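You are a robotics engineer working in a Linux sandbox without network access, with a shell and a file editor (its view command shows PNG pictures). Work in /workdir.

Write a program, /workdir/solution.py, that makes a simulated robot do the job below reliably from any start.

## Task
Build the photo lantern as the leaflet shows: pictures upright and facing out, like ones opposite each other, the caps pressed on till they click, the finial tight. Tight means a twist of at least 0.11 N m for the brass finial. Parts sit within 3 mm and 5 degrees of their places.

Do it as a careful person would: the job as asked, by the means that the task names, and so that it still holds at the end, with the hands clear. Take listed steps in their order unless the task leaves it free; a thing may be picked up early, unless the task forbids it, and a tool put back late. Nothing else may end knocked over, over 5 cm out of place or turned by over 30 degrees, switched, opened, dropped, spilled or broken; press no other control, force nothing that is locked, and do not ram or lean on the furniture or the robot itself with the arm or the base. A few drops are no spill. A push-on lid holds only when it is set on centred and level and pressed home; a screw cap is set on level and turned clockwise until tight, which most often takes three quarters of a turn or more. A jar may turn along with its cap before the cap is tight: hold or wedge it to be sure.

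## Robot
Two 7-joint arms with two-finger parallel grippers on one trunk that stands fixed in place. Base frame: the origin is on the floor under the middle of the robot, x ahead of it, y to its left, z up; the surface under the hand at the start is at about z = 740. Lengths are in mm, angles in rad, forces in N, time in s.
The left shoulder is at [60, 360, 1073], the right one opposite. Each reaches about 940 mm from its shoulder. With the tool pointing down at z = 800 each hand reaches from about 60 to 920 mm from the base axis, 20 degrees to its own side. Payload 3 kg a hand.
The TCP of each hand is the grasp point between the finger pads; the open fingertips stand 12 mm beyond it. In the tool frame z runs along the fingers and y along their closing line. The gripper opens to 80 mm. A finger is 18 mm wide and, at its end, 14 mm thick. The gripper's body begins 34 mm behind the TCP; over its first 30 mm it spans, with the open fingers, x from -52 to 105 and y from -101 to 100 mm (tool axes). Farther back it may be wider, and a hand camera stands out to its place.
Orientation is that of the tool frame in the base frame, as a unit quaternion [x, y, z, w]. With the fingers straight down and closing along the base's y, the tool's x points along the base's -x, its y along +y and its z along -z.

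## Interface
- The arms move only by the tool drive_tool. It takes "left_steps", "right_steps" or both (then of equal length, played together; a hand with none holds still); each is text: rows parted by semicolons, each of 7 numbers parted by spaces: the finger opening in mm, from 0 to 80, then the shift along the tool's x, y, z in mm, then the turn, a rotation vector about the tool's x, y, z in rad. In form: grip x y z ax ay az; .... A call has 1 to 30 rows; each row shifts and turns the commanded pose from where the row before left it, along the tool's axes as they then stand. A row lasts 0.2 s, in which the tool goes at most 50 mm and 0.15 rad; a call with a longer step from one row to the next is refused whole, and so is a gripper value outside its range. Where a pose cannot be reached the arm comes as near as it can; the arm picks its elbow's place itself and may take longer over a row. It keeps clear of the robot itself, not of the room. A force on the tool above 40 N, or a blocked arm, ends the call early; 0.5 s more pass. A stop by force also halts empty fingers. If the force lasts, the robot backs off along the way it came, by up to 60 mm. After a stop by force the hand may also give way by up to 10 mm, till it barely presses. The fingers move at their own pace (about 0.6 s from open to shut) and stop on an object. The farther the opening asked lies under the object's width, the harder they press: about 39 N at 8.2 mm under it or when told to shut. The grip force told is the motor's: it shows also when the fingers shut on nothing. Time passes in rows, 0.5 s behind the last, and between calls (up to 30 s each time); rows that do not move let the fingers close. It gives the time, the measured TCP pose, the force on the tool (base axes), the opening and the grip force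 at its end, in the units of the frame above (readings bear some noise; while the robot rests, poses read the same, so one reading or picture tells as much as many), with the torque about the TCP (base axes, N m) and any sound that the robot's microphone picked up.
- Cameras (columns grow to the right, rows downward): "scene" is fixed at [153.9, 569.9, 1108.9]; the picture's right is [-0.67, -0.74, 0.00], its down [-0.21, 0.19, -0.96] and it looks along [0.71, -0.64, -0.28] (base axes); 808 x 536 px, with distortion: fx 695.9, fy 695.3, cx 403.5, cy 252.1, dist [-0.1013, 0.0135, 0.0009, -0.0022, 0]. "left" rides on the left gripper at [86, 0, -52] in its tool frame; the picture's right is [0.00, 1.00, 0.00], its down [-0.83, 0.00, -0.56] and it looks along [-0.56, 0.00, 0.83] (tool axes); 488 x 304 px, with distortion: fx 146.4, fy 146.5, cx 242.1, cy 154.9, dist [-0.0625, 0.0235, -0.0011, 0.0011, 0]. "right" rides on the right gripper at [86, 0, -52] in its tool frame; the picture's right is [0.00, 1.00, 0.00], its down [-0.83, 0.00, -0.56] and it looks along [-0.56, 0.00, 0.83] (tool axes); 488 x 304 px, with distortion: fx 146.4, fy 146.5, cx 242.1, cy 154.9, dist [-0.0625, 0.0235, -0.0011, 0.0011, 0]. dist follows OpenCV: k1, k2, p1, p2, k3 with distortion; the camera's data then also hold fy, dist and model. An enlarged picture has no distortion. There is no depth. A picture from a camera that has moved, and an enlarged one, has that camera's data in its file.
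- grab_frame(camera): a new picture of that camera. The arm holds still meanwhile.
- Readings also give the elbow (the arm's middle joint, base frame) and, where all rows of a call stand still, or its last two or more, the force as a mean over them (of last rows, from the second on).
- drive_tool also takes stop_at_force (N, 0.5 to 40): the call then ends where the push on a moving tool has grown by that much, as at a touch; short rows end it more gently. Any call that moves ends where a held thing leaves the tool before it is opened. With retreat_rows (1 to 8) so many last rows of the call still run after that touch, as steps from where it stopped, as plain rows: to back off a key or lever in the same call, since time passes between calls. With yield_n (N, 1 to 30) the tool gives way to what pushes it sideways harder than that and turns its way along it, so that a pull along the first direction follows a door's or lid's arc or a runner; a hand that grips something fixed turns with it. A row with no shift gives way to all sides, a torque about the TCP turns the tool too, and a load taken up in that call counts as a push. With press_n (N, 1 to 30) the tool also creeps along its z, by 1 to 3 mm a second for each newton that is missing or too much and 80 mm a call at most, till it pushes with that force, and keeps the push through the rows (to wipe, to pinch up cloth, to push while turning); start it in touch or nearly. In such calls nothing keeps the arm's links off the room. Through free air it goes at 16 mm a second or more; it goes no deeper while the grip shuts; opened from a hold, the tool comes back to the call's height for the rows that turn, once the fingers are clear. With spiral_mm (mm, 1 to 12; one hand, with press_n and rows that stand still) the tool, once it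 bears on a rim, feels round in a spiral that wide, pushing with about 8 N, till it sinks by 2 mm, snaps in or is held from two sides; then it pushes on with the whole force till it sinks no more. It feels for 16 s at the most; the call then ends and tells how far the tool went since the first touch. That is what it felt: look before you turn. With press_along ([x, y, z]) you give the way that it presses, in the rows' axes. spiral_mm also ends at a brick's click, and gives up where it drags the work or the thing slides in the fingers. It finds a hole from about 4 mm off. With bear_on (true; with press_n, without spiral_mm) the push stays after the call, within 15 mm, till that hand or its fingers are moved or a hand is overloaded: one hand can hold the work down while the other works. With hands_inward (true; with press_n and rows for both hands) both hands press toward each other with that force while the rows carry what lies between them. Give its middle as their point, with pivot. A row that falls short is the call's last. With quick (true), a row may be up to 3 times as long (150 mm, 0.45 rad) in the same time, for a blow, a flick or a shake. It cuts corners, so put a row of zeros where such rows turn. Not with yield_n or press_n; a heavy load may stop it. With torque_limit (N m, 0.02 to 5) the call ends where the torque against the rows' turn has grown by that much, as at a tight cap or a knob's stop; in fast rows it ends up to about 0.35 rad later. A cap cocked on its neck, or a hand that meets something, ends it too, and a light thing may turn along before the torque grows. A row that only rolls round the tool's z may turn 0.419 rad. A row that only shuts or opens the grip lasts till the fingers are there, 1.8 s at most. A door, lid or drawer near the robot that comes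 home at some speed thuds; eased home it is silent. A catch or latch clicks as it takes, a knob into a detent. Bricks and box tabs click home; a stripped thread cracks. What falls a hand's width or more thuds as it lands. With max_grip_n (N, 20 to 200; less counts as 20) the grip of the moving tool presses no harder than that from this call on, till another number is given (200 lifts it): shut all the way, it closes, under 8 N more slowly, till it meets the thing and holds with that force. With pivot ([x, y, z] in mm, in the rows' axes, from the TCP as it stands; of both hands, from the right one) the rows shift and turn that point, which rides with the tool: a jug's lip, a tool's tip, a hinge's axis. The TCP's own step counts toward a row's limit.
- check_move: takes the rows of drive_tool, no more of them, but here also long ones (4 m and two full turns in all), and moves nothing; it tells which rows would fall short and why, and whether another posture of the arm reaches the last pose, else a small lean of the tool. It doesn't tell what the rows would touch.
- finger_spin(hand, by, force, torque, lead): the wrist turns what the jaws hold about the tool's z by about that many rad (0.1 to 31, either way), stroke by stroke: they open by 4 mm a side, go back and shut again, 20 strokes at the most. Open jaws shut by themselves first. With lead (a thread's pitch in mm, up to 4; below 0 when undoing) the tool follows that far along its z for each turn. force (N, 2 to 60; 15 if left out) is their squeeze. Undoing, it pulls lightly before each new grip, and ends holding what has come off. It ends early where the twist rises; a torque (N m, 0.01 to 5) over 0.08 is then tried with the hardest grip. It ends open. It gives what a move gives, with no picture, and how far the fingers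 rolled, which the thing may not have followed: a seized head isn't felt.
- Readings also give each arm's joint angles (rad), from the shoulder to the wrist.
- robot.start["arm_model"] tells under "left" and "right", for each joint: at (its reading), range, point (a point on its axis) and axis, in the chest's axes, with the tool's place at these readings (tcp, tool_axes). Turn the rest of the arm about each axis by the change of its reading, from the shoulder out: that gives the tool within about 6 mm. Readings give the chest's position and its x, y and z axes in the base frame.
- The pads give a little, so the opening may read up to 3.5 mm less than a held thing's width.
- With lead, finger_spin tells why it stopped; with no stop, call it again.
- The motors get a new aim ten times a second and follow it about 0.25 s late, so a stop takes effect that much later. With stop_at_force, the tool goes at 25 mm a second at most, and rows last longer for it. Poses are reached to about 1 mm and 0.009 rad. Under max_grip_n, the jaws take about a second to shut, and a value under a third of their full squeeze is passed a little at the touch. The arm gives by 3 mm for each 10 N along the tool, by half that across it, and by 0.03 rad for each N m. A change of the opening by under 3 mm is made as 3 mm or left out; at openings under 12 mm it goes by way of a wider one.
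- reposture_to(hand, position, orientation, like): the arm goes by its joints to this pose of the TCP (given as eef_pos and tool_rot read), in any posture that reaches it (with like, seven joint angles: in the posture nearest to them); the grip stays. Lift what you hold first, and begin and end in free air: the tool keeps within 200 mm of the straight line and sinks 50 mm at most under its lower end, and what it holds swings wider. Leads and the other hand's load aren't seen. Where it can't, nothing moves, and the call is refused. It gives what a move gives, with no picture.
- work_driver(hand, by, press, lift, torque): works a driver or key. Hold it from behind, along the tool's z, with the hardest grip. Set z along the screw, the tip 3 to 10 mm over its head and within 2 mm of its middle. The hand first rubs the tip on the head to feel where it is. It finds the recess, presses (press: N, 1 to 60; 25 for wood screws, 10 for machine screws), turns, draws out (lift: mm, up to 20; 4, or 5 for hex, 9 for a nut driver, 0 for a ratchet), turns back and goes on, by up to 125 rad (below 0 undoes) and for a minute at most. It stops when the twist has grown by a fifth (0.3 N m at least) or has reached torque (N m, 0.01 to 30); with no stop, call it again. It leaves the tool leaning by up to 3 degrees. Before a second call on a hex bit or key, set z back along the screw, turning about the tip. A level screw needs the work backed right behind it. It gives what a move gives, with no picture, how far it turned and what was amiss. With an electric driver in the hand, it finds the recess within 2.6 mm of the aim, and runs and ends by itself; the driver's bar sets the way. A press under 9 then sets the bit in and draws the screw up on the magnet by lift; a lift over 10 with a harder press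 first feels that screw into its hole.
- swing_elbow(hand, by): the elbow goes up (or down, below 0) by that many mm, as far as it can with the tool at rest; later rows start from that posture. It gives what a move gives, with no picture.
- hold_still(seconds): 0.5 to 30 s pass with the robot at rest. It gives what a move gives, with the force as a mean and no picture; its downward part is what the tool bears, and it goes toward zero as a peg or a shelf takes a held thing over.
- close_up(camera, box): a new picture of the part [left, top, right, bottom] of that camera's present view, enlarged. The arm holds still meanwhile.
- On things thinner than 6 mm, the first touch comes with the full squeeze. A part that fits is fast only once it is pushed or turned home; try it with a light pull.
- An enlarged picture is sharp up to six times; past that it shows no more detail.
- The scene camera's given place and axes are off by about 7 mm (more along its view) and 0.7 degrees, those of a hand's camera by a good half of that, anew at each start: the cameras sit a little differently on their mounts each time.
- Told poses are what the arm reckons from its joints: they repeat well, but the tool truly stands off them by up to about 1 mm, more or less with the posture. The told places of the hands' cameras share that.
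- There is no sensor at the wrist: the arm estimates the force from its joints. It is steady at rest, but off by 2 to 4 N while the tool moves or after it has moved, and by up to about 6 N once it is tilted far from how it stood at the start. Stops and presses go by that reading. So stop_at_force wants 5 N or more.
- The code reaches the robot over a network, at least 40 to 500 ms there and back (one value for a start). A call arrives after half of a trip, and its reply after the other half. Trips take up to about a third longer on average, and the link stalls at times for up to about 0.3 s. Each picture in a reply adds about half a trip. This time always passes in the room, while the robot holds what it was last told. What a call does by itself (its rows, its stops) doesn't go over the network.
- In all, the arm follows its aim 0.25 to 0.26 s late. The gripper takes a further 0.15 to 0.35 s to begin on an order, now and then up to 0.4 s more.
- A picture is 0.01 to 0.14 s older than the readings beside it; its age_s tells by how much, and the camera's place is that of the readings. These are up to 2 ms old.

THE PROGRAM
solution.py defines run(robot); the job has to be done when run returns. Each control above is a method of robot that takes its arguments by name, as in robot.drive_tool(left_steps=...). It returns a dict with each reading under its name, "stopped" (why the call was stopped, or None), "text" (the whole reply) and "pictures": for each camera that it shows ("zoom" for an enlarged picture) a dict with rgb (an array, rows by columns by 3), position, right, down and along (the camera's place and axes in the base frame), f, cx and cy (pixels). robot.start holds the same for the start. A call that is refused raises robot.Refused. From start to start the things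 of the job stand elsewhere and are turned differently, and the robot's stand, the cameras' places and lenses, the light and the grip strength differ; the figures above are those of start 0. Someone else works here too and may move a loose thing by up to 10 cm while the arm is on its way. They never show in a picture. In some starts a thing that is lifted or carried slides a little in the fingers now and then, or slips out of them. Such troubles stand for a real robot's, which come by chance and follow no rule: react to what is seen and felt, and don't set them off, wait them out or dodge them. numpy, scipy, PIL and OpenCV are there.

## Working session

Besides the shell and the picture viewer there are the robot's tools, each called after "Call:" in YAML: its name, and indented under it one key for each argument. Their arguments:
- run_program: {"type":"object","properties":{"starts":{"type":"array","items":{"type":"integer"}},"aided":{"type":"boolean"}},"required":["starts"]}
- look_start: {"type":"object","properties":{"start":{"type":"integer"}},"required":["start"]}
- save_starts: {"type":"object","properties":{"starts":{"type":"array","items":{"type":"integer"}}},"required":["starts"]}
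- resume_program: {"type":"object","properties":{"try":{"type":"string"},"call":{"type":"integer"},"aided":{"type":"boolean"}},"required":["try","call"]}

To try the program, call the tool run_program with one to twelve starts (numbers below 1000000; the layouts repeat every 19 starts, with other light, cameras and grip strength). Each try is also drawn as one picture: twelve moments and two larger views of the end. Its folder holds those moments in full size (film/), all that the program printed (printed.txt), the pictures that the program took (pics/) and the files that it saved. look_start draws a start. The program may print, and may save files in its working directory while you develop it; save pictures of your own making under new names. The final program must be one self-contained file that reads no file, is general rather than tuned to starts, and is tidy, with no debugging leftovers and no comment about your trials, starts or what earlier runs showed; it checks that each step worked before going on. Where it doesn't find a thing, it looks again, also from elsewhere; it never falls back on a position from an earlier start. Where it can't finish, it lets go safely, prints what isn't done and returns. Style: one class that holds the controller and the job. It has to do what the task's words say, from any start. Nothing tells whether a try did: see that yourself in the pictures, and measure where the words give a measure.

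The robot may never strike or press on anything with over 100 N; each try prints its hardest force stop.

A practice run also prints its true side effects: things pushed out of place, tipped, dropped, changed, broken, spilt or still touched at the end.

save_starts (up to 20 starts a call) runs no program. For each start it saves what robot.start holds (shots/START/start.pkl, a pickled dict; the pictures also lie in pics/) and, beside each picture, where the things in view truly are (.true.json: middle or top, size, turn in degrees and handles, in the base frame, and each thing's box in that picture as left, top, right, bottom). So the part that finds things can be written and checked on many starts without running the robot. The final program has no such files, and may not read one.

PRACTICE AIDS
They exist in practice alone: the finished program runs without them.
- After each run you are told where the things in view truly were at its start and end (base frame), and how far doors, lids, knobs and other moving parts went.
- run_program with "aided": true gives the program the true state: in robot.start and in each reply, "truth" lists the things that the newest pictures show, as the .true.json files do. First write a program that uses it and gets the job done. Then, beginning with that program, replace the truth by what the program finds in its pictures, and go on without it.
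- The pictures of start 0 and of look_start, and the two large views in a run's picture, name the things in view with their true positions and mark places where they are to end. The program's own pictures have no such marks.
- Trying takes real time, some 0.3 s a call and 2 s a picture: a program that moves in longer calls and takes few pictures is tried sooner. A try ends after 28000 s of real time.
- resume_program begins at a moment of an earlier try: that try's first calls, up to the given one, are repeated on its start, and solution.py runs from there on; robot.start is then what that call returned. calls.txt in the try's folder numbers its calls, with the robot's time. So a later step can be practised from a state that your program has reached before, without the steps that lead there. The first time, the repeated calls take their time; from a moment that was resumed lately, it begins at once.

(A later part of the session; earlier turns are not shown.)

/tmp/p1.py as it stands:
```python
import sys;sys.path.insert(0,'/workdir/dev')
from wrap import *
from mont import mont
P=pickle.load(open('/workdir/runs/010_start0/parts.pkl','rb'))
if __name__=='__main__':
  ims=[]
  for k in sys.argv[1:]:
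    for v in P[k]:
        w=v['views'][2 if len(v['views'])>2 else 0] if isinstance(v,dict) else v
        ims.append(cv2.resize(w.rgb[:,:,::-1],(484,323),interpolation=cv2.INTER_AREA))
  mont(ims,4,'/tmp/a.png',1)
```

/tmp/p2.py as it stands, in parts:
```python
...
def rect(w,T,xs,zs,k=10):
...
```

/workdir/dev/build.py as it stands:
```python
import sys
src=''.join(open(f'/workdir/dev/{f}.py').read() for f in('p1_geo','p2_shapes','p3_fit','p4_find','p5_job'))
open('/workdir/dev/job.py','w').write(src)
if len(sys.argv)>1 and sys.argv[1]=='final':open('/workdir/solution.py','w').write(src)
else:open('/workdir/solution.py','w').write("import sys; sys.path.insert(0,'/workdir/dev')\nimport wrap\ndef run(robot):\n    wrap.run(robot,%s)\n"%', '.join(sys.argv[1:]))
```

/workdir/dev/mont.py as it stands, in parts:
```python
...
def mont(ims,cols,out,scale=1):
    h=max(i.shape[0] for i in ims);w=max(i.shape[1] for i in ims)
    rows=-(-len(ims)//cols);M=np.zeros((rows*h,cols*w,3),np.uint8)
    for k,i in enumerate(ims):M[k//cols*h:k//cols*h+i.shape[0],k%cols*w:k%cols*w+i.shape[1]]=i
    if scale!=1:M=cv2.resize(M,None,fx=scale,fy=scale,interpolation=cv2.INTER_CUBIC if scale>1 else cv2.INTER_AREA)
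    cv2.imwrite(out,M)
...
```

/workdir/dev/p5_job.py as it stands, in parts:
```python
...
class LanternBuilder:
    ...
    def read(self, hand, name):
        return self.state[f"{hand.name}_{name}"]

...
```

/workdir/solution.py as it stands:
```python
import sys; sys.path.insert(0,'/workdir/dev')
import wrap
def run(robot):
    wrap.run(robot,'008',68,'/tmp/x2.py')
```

View /tmp/a.png

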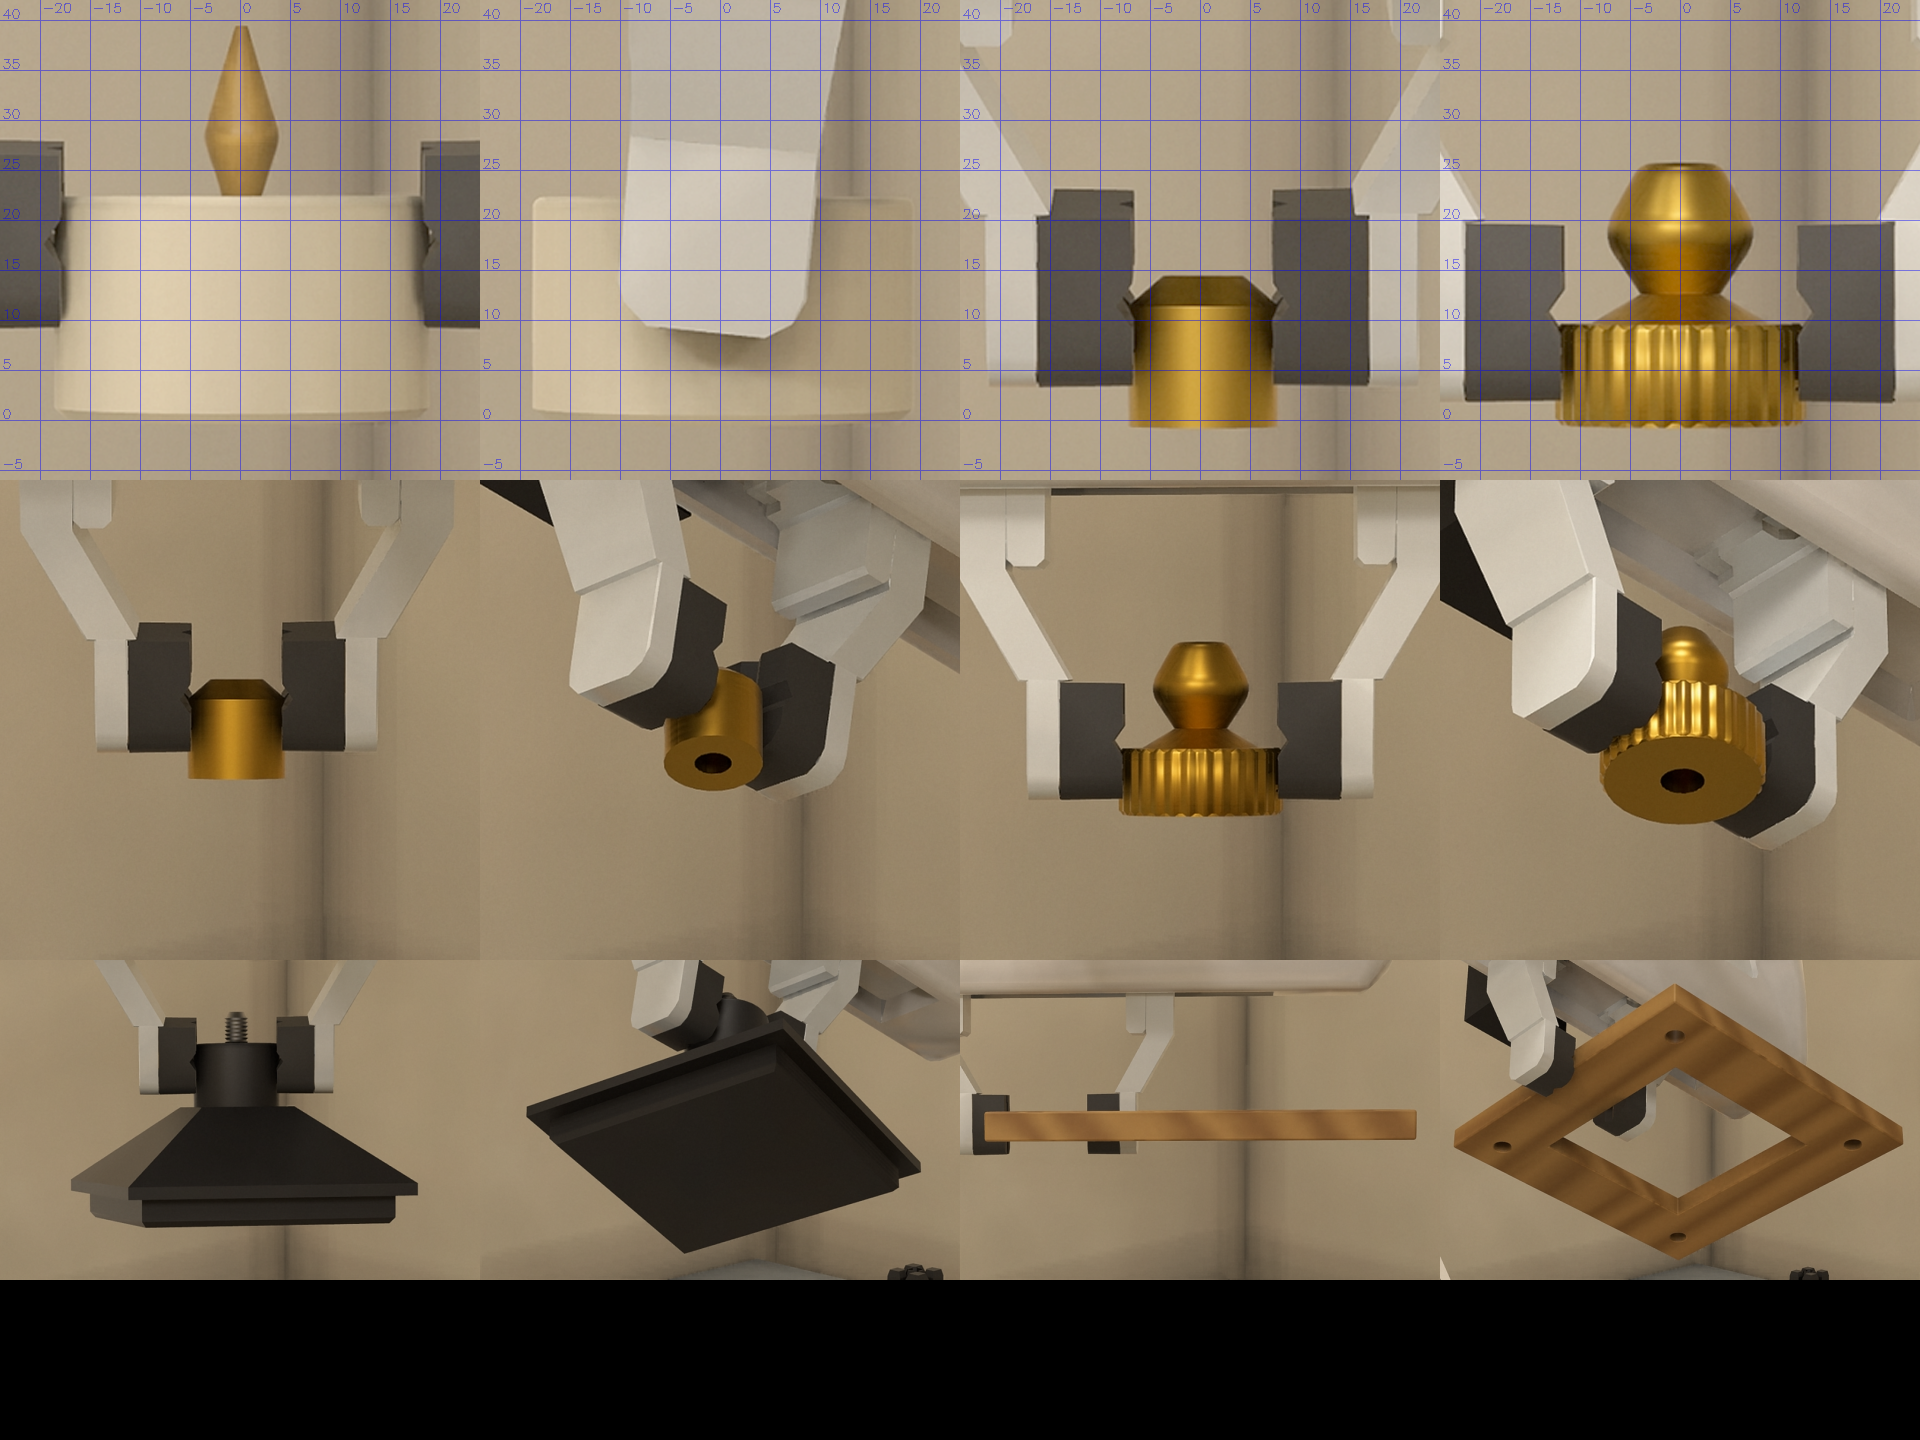

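```bash
cd /workdir/dev; cat > /tmp/p3.py <<'EOF'
exec(open('/tmp/p2.py').read().split("if __name__=='__main__':\n  ims")[0])
ims=[rect(P['post'][i]['views'][2],P['post'][i]['T'],(-16,16),(-6,20),15) for i in(0,1)]
ims.append(rect(P['roof'][0]['views'][0],P['roof'][0]['T'],(-48,48),(-10,58),5))
for w in(P['post'][0]['views'][1],P['post_rack'][0],P['dog'][0]['views'][1],P['cap'][0]['views'][1],P['finial'][0]['views'][1],P['roof'][0]['views'][1]):
    ims.append((255*(w.rgb[:,:,::-1]/255.)**.55).astype('u1'))
mont(ims,3,'/tmp/a.png',1)
EOF
python3 /tmp/p3.py
```

```text
(no output)
```

View /tmp/a.png

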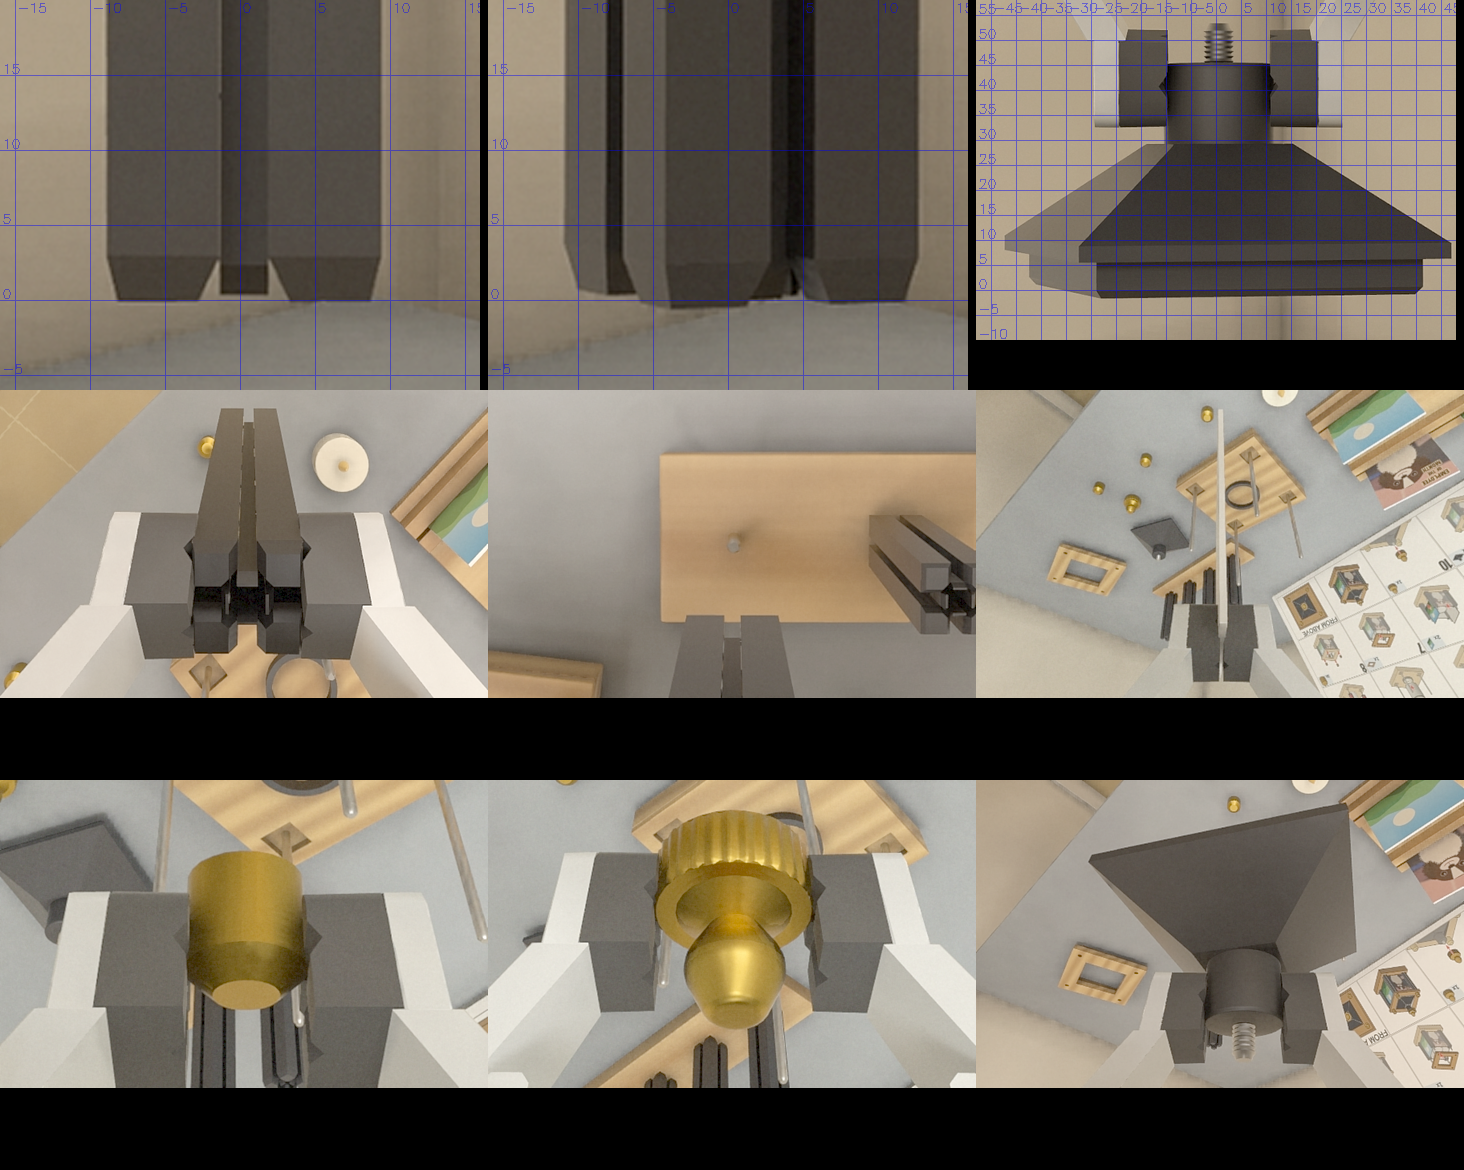

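```bash
cd /workdir/dev && ls -la && wc -l p*.py wrap.py build.py && cat p1_geo.py p2_shapes.py
```

```text
total 176
drwxr-xr-x 3 agent agent  4096 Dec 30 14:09 .
drwxr-xr-x 7 agent agent  4096 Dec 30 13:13 ..
drwxr-xr-x 2 agent agent  4096 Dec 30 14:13 __pycache__
-rw-r--r-- 1 agent agent   423 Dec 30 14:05 build.py
-rw-r--r-- 1 agent agent   346 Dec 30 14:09 fits.py
-rw-r--r-- 1 agent agent 63296 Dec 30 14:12 job.py
-rw-r--r-- 1 agent agent  1974 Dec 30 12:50 kin.py
-rw-r--r-- 1 agent agent  2171 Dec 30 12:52 lib.py
-rw-r--r-- 1 agent agent   842 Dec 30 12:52 mont.py
-rw-r--r-- 1 agent agent  2155 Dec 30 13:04 off.py
-rw-r--r-- 1 agent agent  7617 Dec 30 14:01 p1_geo.py
-rw-r--r-- 1 agent agent  5263 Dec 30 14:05 p2_shapes.py
-rw-r--r-- 1 agent agent  8149 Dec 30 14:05 p3_fit.py
-rw-r--r-- 1 agent agent  7552 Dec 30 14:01 p4_find.py
-rw-r--r-- 1 agent agent 34715 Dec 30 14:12 p5_job.py
-rw-r--r-- 1 agent agent  5357 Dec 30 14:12 wrap.py
  206 p1_geo.py
  103 p2_shapes.py
  158 p3_fit.py
  124 p4_find.py
  663 p5_job.py
   68 wrap.py
    5 build.py
 1327 total
"""Builds the photo lantern of the leaflet with two arms and three cameras."""
import functools
import itertools
import math
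from types import SimpleNamespace as Record

import cv2
import numpy as np
from scipy import ndimage
from scipy.spatial.transform import Rotation

UP = np.array([0.0, 0.0, 1.0])
DEG = math.pi / 180


# ---------------------------------------------------------------- poses

def pose(at=(0, 0, 0), turn=(0, 0, 0)):
    """4x4 pose from a place and a rotation vector."""
    T = np.eye(4)
    T[:3, :3] = cv2.Rodrigues(np.array(turn, float))[0]
    T[:3, 3] = at
    return T


def upright(x, y, z, yaw=0.0):
    return pose((x, y, z), (0, 0, yaw))


def inv(T):
    U = np.eye(4)
    U[:3, :3] = T[:3, :3].T
    U[:3, 3] = -T[:3, :3].T @ T[:3, 3]
    return U


def place(T, points):
    return np.asarray(points, float) @ T[:3, :3].T + T[:3, 3]


def raised(T, height):
    return pose((0, 0, height)) @ T


def turn_of(T):
    return Rotation.from_matrix(T[:3, :3]).as_rotvec()


def yaw_of(T):
    return math.atan2(T[1, 0], T[0, 0])


def lean_of(T):
    return math.acos(min(1.0, max(-1.0, T[2, 2])))


def gap(A, B):
    """Distance and angle between two poses."""
    D = inv(A) @ B
    return float(np.linalg.norm(D[:3, 3])), float(np.linalg.norm(turn_of(D)))


def wrap(angle, period=2 * math.pi):
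    return (angle + period / 2) % period - period / 2


def unit(v):
    v = np.asarray(v, float)
    return v / np.maximum(np.linalg.norm(v, axis=-1, keepdims=True), 1e-9)


def tool_pose(at, yaw=0.0, tilt=0.0):
    """Fingers down, the camera looking along the heading yaw; tilt swings the fingers ahead."""
    return upright(*at, yaw) @ pose(turn=(0, math.pi - tilt, 0))


# ---------------------------------------------------------------- solids and their edges

DARK, PALE, WARM, PLAIN = (-1, 0, 0), (1, 0, 0), (0, 1, 0), (0, 0, 0)


def loft(profile, tone, square=False, at=(0, 0), depth=None, solid=True, rims=None, sides=None):
    """A round or square body from its (z, half width) profile, with the edges a camera sees.

    rims and sides pick the profile's corners and stretches that show as edges (all by default).
    """
    part = Record(planes=[], cones=[], lines=[], rings=[], walls=[], tone=np.array(tone, np.float32))
    x, y = at

    def corners(z, r):
        return [(x + a * r, y + b * (depth or r), z) for a, b in ((1, 1), (-1, 1), (-1, -1), (1, -1))]

    for i, (z, r) in enumerate(profile):
        if rims is None or i in rims:
            if square:
                c = corners(z, r)
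                part.lines += zip(c, c[1:] + c[:1])
            else:
                part.rings.append((x, y, z, r))
    for i, ((z0, r0), (z1, r1)) in enumerate(zip(profile, profile[1:])):
        if z1 <= z0:
            continue
        if sides is None or i in sides:
            if square:
                part.lines += zip(corners(z0, r0), corners(z1, r1))
            else:
                part.walls.append((x, y, z0, r0, z1, r1))
        if solid:
            k = (r1 - r0) / (z1 - z0)
            r = r0 - k * z0
            ky, ry = (0, depth) if depth else (k, r)
            part.planes.append([(0, 0, -1, -z0), (0, 0, 1, z1), (1, 0, -k, r + x), (-1, 0, -k, r - x),
                                (0, 1, -ky, ry + y), (0, -1, -ky, ry - y)])
            part.cones.append((x, y, 1e3, 0) if square else (x, y, r, k))
    return part


def block(x, y, z, tone=PLAIN, edges=False):
    """A box given by its three spans."""
    shown = None if edges else ()
    return loft([(h, (x[1] - x[0]) / 2) for h in z], tone, True, (sum(x) / 2, sum(y) / 2),
                (y[1] - y[0]) / 2, rims=shown, sides=shown)


def strokes(lines, tone):
    part = loft([], tone)
    part.lines = list(lines)
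    return part


def merge(*parts):
    """One part, of the first one's tone."""
    whole = loft([], parts[0].tone)
    for key in ("planes", "cones", "lines", "rings", "walls"):
        setattr(whole, key, [item for part in parts for item in getattr(part, key)])
    return whole


def blocked(parts, eye, points, margin=0.0, reach=1.0):
    """Whether the rays from eye through points meet the parts before reach (1: at the point)."""
    planes = np.array([p for part in parts for p in part.planes], float).reshape(-1, 6, 4)
    cones = np.array([c for part in parts for c in part.cones], float).reshape(-1, 4)
    ray = points - eye
    room = planes[..., 3] - margin - planes[..., :3] @ eye
    rate = (ray @ planes[..., :3].reshape(-1, 3).T).reshape(len(ray), -1, 6)
    t = room / np.where(np.abs(rate) < 1e-9, 1e-9, rate)
    enter = np.maximum(np.where(rate <= -1e-9, t, 0).max(axis=2), 0)
    leave = np.minimum(np.where(rate > -1e-9, t, reach).min(axis=2), reach)
    off = eye[:2] - cones[:, :2]
    radius = cones[:, 2] - margin + cones[:, 3] * eye[2]
    grow = ray[:, 2:] * cones[:, 3]
    a = (ray[:, :2] ** 2).sum(axis=1)[:, None] - grow ** 2
    b = ray[:, :2] @ off.T - grow * radius
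    c = (off ** 2).sum(axis=1) - radius ** 2
    middle = np.clip(-b / np.where(np.abs(a) < 1e-9, 1e-9, a), enter, np.maximum(enter, leave))
    least = np.min([(a * s + 2 * b) * s + c for s in (enter, middle, leave)], axis=0)
    return ((enter < leave) & (least < 0)).any(axis=1)


def edge_points(part, eye, step):
    """Points and directions along a part's edges and along its round walls' outlines."""
    lines = list(part.lines)
    for x, y, z0, r0, z1, r1 in part.walls:
        away = math.hypot(eye[0] - x, eye[1] - y)
        ratio = (r0 + (r1 - r0) * (eye[2] - z0) / (z1 - z0)) / max(away, 1e-6)
        if abs(ratio) < 1:
            for sign in (1, -1):
                a = math.atan2(eye[1] - y, eye[0] - x) + sign * math.acos(ratio)
                lines.append([(x + r * math.cos(a), y + r * math.sin(a), z) for z, r in ((z0, r0), (z1, r1))])
    points, ways = [np.zeros((0, 3))], [np.zeros((0, 3))]
    for a, b in np.array(lines, float).reshape(-1, 2, 3):
        n = max(1, int(np.linalg.norm(b - a) / step))
        points.append(a + np.outer((np.arange(n) + 0.5) / n, b - a))
        ways.append(np.tile(unit(b - a), (n, 1)))
    for x, y, z, r in part.rings:
        a = np.linspace(0, 2 * math.pi, max(12, int(2 * math.pi * r / step)), endpoint=False)
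        points.append(np.c_[x + r * np.cos(a), y + r * np.sin(a), np.full(len(a), z)])
        ways.append(np.c_[-np.sin(a), np.cos(a), np.zeros(len(a))])
    return np.vstack(points), np.vstack(ways)


def outline(shape, eye, step):
    """A shape's edge points seen from eye, their directions, and the colour step expected across each."""
    found = []
    for part in shape:
        points, ways = edge_points(part, eye, step)
        sight = unit(points - eye)
        across = np.cross(sight, ways)
        keep = np.linalg.norm(across, axis=1) > 0.25
        keep &= ~blocked(shape, eye, points - 0.4 * sight, 0.12) if keep.any() else keep
        points, ways, across = points[keep], ways[keep], unit(across[keep])
        if not len(points):
            continue
        side = np.zeros(len(points))
        keep = np.ones(len(points), bool)
        if part.planes:
            plus, minus, far_plus, far_minus = (blocked([part], eye, points + d * across, reach=9.0)
                                                for d in (0.15, -0.15, 1.2, -1.2))
            side = plus * 1.0 - minus
            keep = (side != 0) | (far_plus & far_minus)
        found.append((points[keep], ways[keep], side[keep, None] * part.tone))
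    if not found:
        return np.zeros((0, 3)), np.zeros((0, 3)), np.zeros((0, 3))
    return tuple(np.vstack(column) for column in zip(*found))


# ---------------------------------------------------------------- the kit and the hands (mm)

ROD = 45.0
CORNERS = [(ROD, ROD), (ROD, -ROD), (-ROD, ROD), (-ROD, -ROD)]
DECK, POCKET_FLOOR, ROD_TOP = 24.0, 20.0, 128.0
POST_TOP = POCKET_FLOOR + 92
FRAME_TOP = POST_TOP + 8

SHAPES = {
    "base": [merge(loft([(2, 64), (DECK, 64)], WARM, True, rims=[1]),
                   *[loft([(DECK, 9.75)], WARM, True, at) for at in CORNERS]),
             merge(loft([(DECK, 23.9), (31.3, 23.9)], DARK), loft([(31.3, 19.75)], DARK)),
             *[loft([(DECK, 2.5), (ROD_TOP - 1.5, 2.5), (ROD_TOP, 1.5)], PLAIN, at=at, rims=[2], sides=[0])
               for at in CORNERS]],
    "light": [loft([(0, 18.9), (21.8, 18.9), (22.5, 18.2)], PALE, rims=[0, 2], sides=[0]),
              loft([(22.5, 2), (28, 3.8), (39, 0.8)], PLAIN, rims=[], sides=[1])],
    "tube": [merge(loft([(0, 28), (70, 28)], PALE), loft([(70, 24.9)], PALE))],
    "post": [loft([(0, 8.2), (3, 9), (89, 9), (92, 8.2)], DARK, True, rims=[0, 3])],
    "pane": [block((-1.2, 1.2), (-39.4, 39.4), (0, 86), edges=True)],
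    "frame": [merge(*[block(x, y, (0, 8), WARM) for wide, bar in [((-58, 58), (33, 58)), ((-58, 58), (-58, -33))]
                      for x, y in ((wide, bar), (bar, wide))],
                    loft([(0, 58), (8, 58)], WARM, True, solid=False), loft([(8, 33), (0, 33)], WARM, True),
                    *[loft([(8, 3.05)], WARM, at=at) for at in CORNERS])],
    "cap": [loft([(0, 7.4), (12, 7.4), (15, 3.95)], WARM)],
    "roof": [merge(loft([(0, 30.5), (2, 32), (7, 32), (7, 36.5), (10.2, 36.5), (30, 11)], DARK, True,
                        rims=[0, 3, 4], sides=[3, 4]),
                   loft([(30, 10.8), (44.8, 10.8)], DARK, rims=[1])),
             loft([(44.8, 2.9), (52, 2.9)], PLAIN, rims=[])],
    "finial": [loft([(0, 12), (10, 12), (10, 9), (13.2, 5), (20.2, 7.2), (26.2, 3.5)], WARM,
                    rims=[0, 1, 5], sides=[0, 4])],
    "rail": [block((-18, 18), (-52, 52), (-8, 14))],
    "board": [block((-28, 28), (-28, 28), (-12, 0))],
    "leaflet": [block((0, 2), (-225, 225), (0, 300))],
}
SHAPES["dog"] = SHAPES["hills"] = SHAPES["pane"]
LEAFLET_LEAN = 0.45

CAMERA_MOUNT = pose((86, 0, -52))
CAMERA_MOUNT[:3, :3] = Rotation.from_matrix([[0, -0.8268, -0.5625], [1, 0, 0], [0, -0.5625, 0.8268]]).as_matrix()
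FINGER_TIP = 11.5


def hand_boxes(opening):
    """The hand in the tool frame as boxes of x, y and z spans; the first four are the fingers."""
    w = opening / 2
    fingers = [((-x, x), sorted((s * (w + near), s * (w + far))), z) for s in (1, -1)
               for x, near, far, z in ((9, 0, 14.5, (-6, FINGER_TIP)), (10.5, 7, 26, (-34, -6)))]
    return np.array(fingers + [((-21, 21), (-102, 102), (-60, -34)), ((-31, 31), (-102, 102), (-105, -60)),
                               ((-53, -25), (-30, 30), (-97, -52)), ((25, 80), (-6, 6), (-105, -66)),
                               ((72, 108), (-15, 15), (-90, -46)), ((-48, 48), (-48, 48), (-260, -105))], float)


def hand_corners(opening):
    return np.array([corner for box in hand_boxes(opening) for corner in itertools.product(*box)])


def hand_shape(opening, own_view):
    """What of a hand can hide things from its own camera, or from another one."""
    return [block(*box) for box in hand_boxes(opening)[:4 if own_view else None]]


def finger_marks(opening):
    """The two faces of each dark finger pad that a hand's camera sees, with their clear edges."""
    parts = []
    for s in (1, -1):
        def at(x, y, z):
            return x, s * (opening / 2 + y), z
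        front = block((8.75, 8.8), sorted((s * opening / 2, s * (opening / 2 + 9.45))), (-6.3, 9.2), DARK)
        front.lines = [(at(8.8, 9.45, -4.5), at(8.8, 9.45, 8)), (at(8.8, 2, 9.2), at(8.8, 8, 9.2))]
        back = block((-8.1, 8.8), sorted((s * opening / 2, s * (opening / 2 + 8.1))), (-6.3, -6.25), DARK)
        back.lines = [(at(7, 8.1, -6.3), at(-7, 8.1, -6.3)), (at(-8.1, 1.5, -6.3), at(-8.1, 7, -6.3))]
        parts += [front, back]
    return parts


def skin(shape):
    """Points all over a shape's surface, for clearance checks."""
    points = [edge_points(part, np.array([0.0, 0.0, 1e4]), 4.0)[0] for part in shape]
    for part in shape:
        for planes, (x, y, r, k) in zip(np.array(part.planes, float), part.cones):
            z0, z1 = -planes[0, 3], planes[1, 3]
            step = 4.0 if z1 - z0 < 150 else 12.0
            for z in np.linspace(z0, z1, 2 + int((z1 - z0) / step)):
                if r < 1e3:
                    layer = loft([(z, r + k * z)], PLAIN, at=(x, y))
                else:
                    layer = loft([(z, planes[2, 3] - x - planes[2, 2] * z)], PLAIN, True, (x, y),
                                 planes[4, 3] - y - planes[4, 2] * z)
                points.append(edge_points(layer, None, step + 2)[0])
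    return np.vstack(points)


SKINS = {kind: skin(shape) for kind, shape in SHAPES.items()}


def box_distance(boxes, points):
    """Least distance from points to boxes; below zero inside one."""
    if not len(points):
        return math.inf
    outside = np.abs(points[:, None] - boxes.mean(axis=2)) - np.ptp(boxes, axis=2) / 2
    return float((np.linalg.norm(np.maximum(outside, 0), axis=2) + np.minimum(outside.max(axis=2), 0)).min())
```

```bash
cd /workdir/dev && cat p3_fit.py p4_find.py
```

```text
# ---------------------------------------------------------------- fitting shapes to pictures

def make_view(picture, camera, tool_at=None):
    """An undistorted picture with its camera's told pose and its light, warmth and green channels."""
    told, tool = pose(picture["position"]), None
    told[:3, :3] = Rotation.from_matrix(np.array([picture[k] for k in ("right", "down", "along")]).T).as_matrix()
    if tool_at is not None:
        tool = told @ inv(CAMERA_MOUNT)
        tool[:3, 3] = tool_at
        told = tool @ CAMERA_MOUNT
    rgb = picture["rgb"].astype(np.float32)
    mix = np.array([[1 / 3, 1 / 3, 1 / 3], [0.5, 0, -0.5], [-0.25, 0.5, -0.25]], np.float32)
    return Record(camera=camera, told=told, T=told, tool=tool, f=picture["f"], rgb=rgb,
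                  centre=np.array([picture["cx"], picture["cy"]]), size=np.array(rgb.shape[1::-1]),
                  channels=cv2.GaussianBlur(rgb @ mix.T, (0, 0), 0.8))


def project(view, points):
    """Pixels and depths of points in the base frame."""
    local = place(inv(view.T), points)
    depth = local[..., 2]
    return view.centre + view.f * local[..., :2] / np.maximum(depth, 1.0)[..., None], depth


def sample(image, pixels):
    pixels = pixels.astype(np.float32)
    return cv2.remap(image, pixels[..., 0], pixels[..., 1], cv2.INTER_LINEAR, borderMode=cv2.BORDER_REPLICATE)


def sighting(view, shape, T, moves, others=()):
    """A shape expected at T in a view. moves: (unknown's name, its frame, sign); others may hide it."""
    return Record(view=view, shape=shape, T=T, moves=list(moves), others=list(others))


def moved(s, values):
    T = s.T
    for name, frame, sign in s.moves:
        step = pose(values[name][:3], values[name][3:])
        T = frame @ (step if sign > 0 else inv(step)) @ inv(frame) @ T
    return T


def scan_edges(s, values, radius):
    """How strong an edge the picture shows at each pixel across the shape's expected edges."""
    view, T = s.view, moved(s, values)
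    eye = view.T[:3, 3]
    scale = view.f / max(np.linalg.norm(T[:3, 3] - eye), 60.0)
    local, ways, tone = outline(s.shape, place(inv(T), eye), max(0.7, 7 / scale))
    points = place(T, local)
    pixels, depth = project(view, points)
    keep = (depth > 20) & (pixels > 4).all(axis=1) & (pixels < view.size - 5).all(axis=1)
    for shape, U in s.others:
        if keep.any():
            back = inv(U)
            ends = points[keep] - 2.5 * unit(points[keep] - eye)
            keep[keep] = ~blocked(shape, place(back, eye), place(back, ends), -0.3)
    if keep.sum() < 3:
        return None
    local, points, pixels, depth, tone = local[keep], points[keep], pixels[keep], depth[keep], tone[keep]
    along = unit(project(view, points + 0.1 * ways[keep] @ T[:3, :3].T)[0] - pixels)
    normal = np.c_[-along[:, 1], along[:, 0]]
    reach = np.maximum(radius * view.f / depth, 2.0)
    half = int(min(reach.max(), 120)) + 3
    offsets = np.arange(-half, half + 1)
    line = pixels[:, None] + offsets[None, :, None] * normal[:, None]
    profile = np.mean([sample(view.channels, line + d * along[:, None]) for d in (-2.5, -1.2, 0, 1.2, 2.5)], axis=0)
    slope = np.gradient(profile, axis=1)
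    signed = np.maximum((slope * tone[:, None]).sum(axis=2), 0)
    strength = np.where(tone.any(axis=1)[:, None], signed, np.linalg.norm(slope, axis=2))
    return Record(sighting=s, local=local, pixels=pixels, normal=normal, reach=reach, offsets=offsets,
                  strength=strength, scale=view.f / depth, outer=tone.any(axis=1))


def edge_slopes(scan, values, columns):
    """The edges' present offsets in pixels, and how these change with each unknown."""
    s = scan.sighting
    points = place(moved(s, values), scan.local)
    pixels, depth = project(s.view, points)
    ray = (pixels - s.view.centre) / s.view.f
    push = np.c_[scan.normal, -(scan.normal * ray).sum(axis=1)] @ s.view.T[:3, :3].T * (s.view.f / depth)[:, None]
    J = np.zeros((len(points), 6 * len(columns)))
    for name, frame, sign in s.moves:
        k = 6 * columns.index(name)
        J[:, k:k + 3] += sign * push @ frame[:3, :3]
        J[:, k + 3:k + 6] += sign * np.cross(points - frame[:3, 3], push) @ frame[:3, :3]
    return ((pixels - scan.pixels) * scan.normal).sum(axis=1), J


def pick_edges(scan):
    """For each edge point the offset of the likeliest edge in the picture, and how clear that is."""
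    g, rows = scan.strength, np.arange(len(scan.strength))
    peak = (g >= np.roll(g, 1, axis=1)) & (g > np.roll(g, -1, axis=1))
    nearness = scan.offsets / scan.reach[:, None]
    merit = np.where(peak & (np.abs(nearness) <= 1), g / (g + 12) * np.exp(-0.7 * nearness ** 2), 0)
    merit[:, [0, -1]] = 0
    k = np.clip(merit.argmax(axis=1), 1, g.shape[1] - 2)
    before, best, after = g[rows, k - 1], g[rows, k], g[rows, k + 1]
    offset = scan.offsets[k] + np.clip(0.5 * (after - before) / np.maximum(2 * best - before - after, 1e-6), -1, 1)
    return offset, np.where(merit.max(axis=1) > 0, best ** 2 / (best ** 2 + 3.0 ** 2), 0)


def vote(sightings, values, name, spans, radius):
    """Set one unknown to the point of a grid (spans: axis -> (half width, step)) with most edge support."""
    columns = list(values)
    axes = [np.arange(-int(w / d), int(w / d) + 1) * d for w, d in spans.values()]
    grid = np.array(list(itertools.product(*axes)), np.float32)
    support = np.zeros(len(grid))
    for s in sightings:
        scan = scan_edges(s, values, radius)
        if scan is None:
            continue
        J = edge_slopes(scan, values, columns)[1][:, [6 * columns.index(name) + axis for axis in spans]]
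        blur = 0.4 * np.abs(J * [d for _, d in spans.values()]).max(axis=1).mean()
        clear = ndimage.maximum_filter1d(scan.strength / (scan.strength + 8), 1 + 2 * int(blur), axis=1)
        clear = ndimage.gaussian_filter1d(clear, max(blur, 0.7), axis=1)
        some = np.arange(0, len(J), 1 + len(J) // 400)
        k = np.clip(np.rint(grid @ J[some].T).astype(int) - scan.offsets[0], 0, len(scan.offsets) - 1)
        support += clear[some, k].sum(axis=1) * len(J) / len(some)
    values[name][list(spans)] += grid[support.argmax()]


def refine(sightings, values, spreads, radii):
    """Robust least squares of the unknowns (six numbers each, with these prior spreads) on the edges.

    Leaves in each sighting how many edge points it has and what share of them the picture bears out.
    """
    columns = [name for name in values if any(name == move[0] for s in sightings for move in s.moves)]
    spread = np.maximum(np.concatenate([spreads[name] for name in columns]), 1e-7)
    x = np.concatenate([values[name] for name in columns])
    H = np.eye(len(x))
    for radius in radii:
        scans = [scan for scan in (scan_edges(s, values, radius) for s in sightings) if scan is not None]
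        picks = [pick_edges(scan) for scan in scans]
        for s in sightings:
            s.count, s.share = 0, 0.0
        for tolerance in (0.5, 0.3, 0.2):
            H, g = np.eye(len(x)), -x / spread
            for scan, (offset, clarity) in zip(scans, picks):
                now, J = edge_slopes(scan, values, columns)
                miss = offset - now
                weight = clarity / (1 + (miss / np.maximum(tolerance * scan.reach, 0.6)) ** 2) / 2.0 ** 2
                J = J * spread
                H += J.T @ (J * weight[:, None])
                g += J.T @ (miss * weight)
                good = (np.abs(miss) < np.maximum(0.4 * scan.scale, 1.0)) & (clarity > 0.3)
                counted = scan.outer if scan.outer.sum() >= 10 else np.ones(len(good), bool)
                scan.sighting.count, scan.sighting.share = int(counted.sum()), float(good[counted].mean())
            x = x + np.linalg.solve(H, g) * spread
            values.update({name: x[6 * i:6 * i + 6].copy() for i, name in enumerate(columns)})
    doubt = np.sqrt(np.diag(np.linalg.inv(H))) * spread
    return {name: doubt[6 * i:6 * i + 6] for i, name in enumerate(columns)}


def support_of(sightings):
    total = sum(s.count for s in sightings)
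    return sum(s.count * s.share for s in sightings) / total if total >= 12 else 0.0


# ---------------------------------------------------------------- finding things by their colours

WORK_X, WORK_Y, CELL = (530.0, 1060.0), (-470.0, 470.0), 2.0


def circle(r, z, n=8):
    return [(r * math.cos(a), r * math.sin(a), z) for a in np.arange(n) * 2 * math.pi / n]


def square(r, z, along=(-0.8, 0.0, 0.8)):
    return [p for a in along for p in ((r, a * r, z), (-r, a * r, z), (a * r, r, z), (a * r, -r, z))]


def sheet(ys, zs, lean=0.0):
    return [(z * math.sin(lean), y, z * math.cos(lean)) for y in ys for z in zs]


# For each kind: the height of its foot over the table, the turns to try, and where colours are (+) or are not (-).
LOOKS = {
    "base": (0, np.arange(-45, 45, 6), [("wood", 1, square(58, 24) + square(32, 24, [0])), ("dark", 0.5, circle(22, 28)),
                                       ("wood", -0.7, square(72, 24))]),
    "frame": (8, np.arange(-45, 45, 6), [("wood", 1, square(53, 8) + square(38, 8)), ("wood", -0.6, square(66, 8)),
                                        ("wood", -0.8, square(20, 8))]),
    "roof": (0, np.arange(-45, 45, 6), [("dark", 1, square(31, 12) + square(18, 24)), ("dark", -0.9, square(44, 8))]),
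    "post": (12, [0], [("dark", 1, [p for z in (8, 28, 48, 68, 88) for p in circle(4, z, 4)]),
                       ("dark", -0.5, [p for z in (16, 48, 80) for p in circle(20, z)]),
                       ("dark", -0.3, [(0, 0, 110)]), ("wood", 0.5, circle(14, 0))]),
    "cap": (0, [0], [("brass", 1, circle(3.5, 8)), ("brass", -0.8, circle(15, 8)), ("wood", -0.8, circle(18, 8))]),
    "finial": (0, [0], [("brass", 1, circle(9.5, 4) + circle(3, 20, 4)), ("wood", -0.8, circle(26, 8))]),
    "light": (0, [0], [("pale", 1, circle(15, 22) + circle(9, 22)), ("pale", -0.9, circle(30, 16))]),
    "tube": (0, [0], [("pale", 1, circle(26.5, 70, 16)), ("pale", -0.6, circle(35, 70, 16)), ("wood", -1, circle(18, 40)),
                      ("pale", -0.3, circle(19, 70))]),
    "hills": (8, np.arange(-42, 43, 7), [("sky", 0.5, sheet((-35, 0, 20, 35), (72, 82))),
                                        ("green", 0.5, sheet((-35, -12, 12, 35), (20, 32))),
                                        ("sky", -0.4, sheet((-45, 45), (64, 80)) + sheet((-20, 20), [94])),
                                        ("green", -0.4, sheet((-45, 45), (20, 32)) + sheet((-20, 20), [8]))]),
    "dog": (8, np.arange(-42, 43, 7), [("pink", 0.7, sheet([-36], (64, 72, 82)) + sheet((-24, -12, 0, 36), [84])),
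                                      ("dark", 0.3, sheet((-32, 34), (24, 40))), ("pale", 0.2, sheet((-8, 4), (20, 32))),
                                      ("pink", -0.5, sheet((-45, 45), (64, 80)) + sheet((-20, 20), [94]))]),
    "leaflet": (0, np.arange(-20, 21, 4), [("pale", 1, sheet(range(-200, 201, 25), (5, 12, 40), LEAFLET_LEAN)),
                                          ("pale", -1, sheet(range(-200, 201, 25), [-10], 1.5)),
                                          ("pale", -0.3, sheet((-225, 225), (12, 40), LEAFLET_LEAN))]),
}


def colour_plan(views, table):
    """Views from one place, laid on the table's plane and told apart by colour against the table's own."""
    origin, size = np.array([WORK_X[0] - 80, WORK_Y[0] - 180]), (650, 400)
    y, x = np.meshgrid(np.arange(size[0]) * CELL + origin[1], np.arange(size[1]) * CELL + origin[0])
    ground = np.stack([x, y, np.full_like(x, table)], axis=-1)
    total, weight = np.zeros(x.shape + (3,)), np.zeros(x.shape)
    for view in views:
        free = np.ones(view.rgb.shape[:2], np.float32)
        for box in hand_boxes(view.opening)[:4]:
            corners = project(view, place(view.tool, list(itertools.product(*box))))[0]
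            cv2.fillConvexPoly(free, cv2.convexHull(corners.astype(np.int32)), 0.0)
        pixels, depth = project(view, ground)
        inside = (depth > 20) & (pixels > 1).all(axis=2) & (pixels < view.size - 2).all(axis=2)
        share = inside * sample(free, pixels) * view.f ** 2
        total += share[..., None] * sample(cv2.GaussianBlur(view.rgb, (0, 0), 0.7), pixels)
        weight += share
    seen = weight > 1
    rgb = total / np.maximum(weight, 1)[..., None]
    top = seen & (x > 570) & (x < 920) & (np.abs(y) < 400)
    top = rgb[top if top.sum() > 500 else seen] + 1
    grey = top.mean(axis=1, keepdims=True)
    rgb = rgb / (np.median(top / grey, axis=0) * np.median(grey))
    r, g, b = np.moveaxis(rgb, 2, 0)
    light, whole = rgb.mean(axis=2), rgb.sum(axis=2) + 0.3
    warmth, greenness = (r - b) / whole, (g - (r + b) / 2) / whole

    def above(value, low, high):
        return np.clip((value - low) / (high - low), 0, 1)

    maps = dict(wood=above(warmth, 0.10, 0.18) * above(greenness, -0.06, -0.03) * above((r - g) / whole, 0.0, 0.03),
                brass=above((g - b) / whole, 0.11, 0.18) * above((r - g) / whole, 0.0, 0.03),
                dark=above(-light, -0.72, -0.55) * above(-np.abs(warmth), -0.2, -0.12),
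                pale=above(light, 1.15, 1.4) * above(-np.abs(warmth), -0.16, -0.1),
                green=above(greenness, 0.05, 0.1) * above((g - r) / whole, 0.0, 0.04),
                sky=above(-warmth, 0.03, 0.08) * above(light, 0.7, 0.9),
                pink=above((r - g) / whole, 0.04, 0.08) * above(-(g - b) / whole, -0.06, -0.03),
                seen=1.0)
    return Record(views=views, eye=views[0].T[:3, 3], table=table, origin=origin,
                  maps={name: (share * seen).astype(np.float32) for name, share in maps.items()})


def propose(plans, kind, count):
    """The likeliest places of a kind of thing in some colour plans, as (score, pose); near views count most."""
    foot, turns, probes = LOOKS[kind]
    pad = 120
    nx, ny = (int((span[1] - span[0]) / CELL) for span in (WORK_X, WORK_Y))
    corner = np.array([WORK_X[0], WORK_Y[0]])
    cells = corner + CELL * np.moveaxis(np.indices((nx + 2 * pad, ny + 2 * pad)) - pad, 0, 2)
    nearness = [((((cells - plan.eye[:2]) / 300) ** 2).sum(axis=2) + 1).astype(np.float32) ** -1.5 for plan in plans]

    def lifted(plan, colour, z):
        k = (plan.eye[2] - plan.table) / max(plan.eye[2] - plan.table - z, 20.0)
        shift = (plan.eye[:2] + k * (corner - pad * CELL - plan.eye[:2]) - plan.origin) / CELL
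        return cv2.warpAffine(plan.maps[colour], np.array([[k, 0, shift[1]], [0, k, shift[0]]]),
                              cells.shape[1::-1], flags=cv2.INTER_LINEAR | cv2.WARP_INVERSE_MAP)

    @functools.lru_cache(64)
    def level(colour, z):
        shown, seen = (sum(w * lifted(plan, c, z) for plan, w in zip(plans, nearness)) for c in (colour, "seen"))
        return shown / (seen + 1e-4)

    best, best_turn = np.full((nx, ny), -9.0, np.float32), np.zeros((nx, ny))
    for turn in np.array(turns) * DEG:
        score = np.zeros((nx, ny), np.float32)
        for colour, weight, points in probes:
            for x, y, z in place(upright(0, 0, foot, turn), points):
                i, j = pad + round(x / CELL), pad + round(y / CELL)
                score += weight / len(points) * level(colour, 2 * round(z / 2))[i:i + nx, j:j + ny]
        best_turn[score > best] = turn
        best = np.maximum(best, score)
    best = cv2.GaussianBlur(best, (0, 0), 0.8)
    found = []
    while len(found) < count and best.max() > 0.2:
        i, j = np.unravel_index(best.argmax(), best.shape)
        found.append((float(best[i, j]), upright(*cells[pad + i, pad + j], plans[0].table + foot, best_turn[i, j])))
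        cv2.circle(best, (int(j), int(i)), int(max(np.abs(SKINS[kind][:, :2]).max() * 0.8, 20) / CELL), -9.0, -1)
    return found
```

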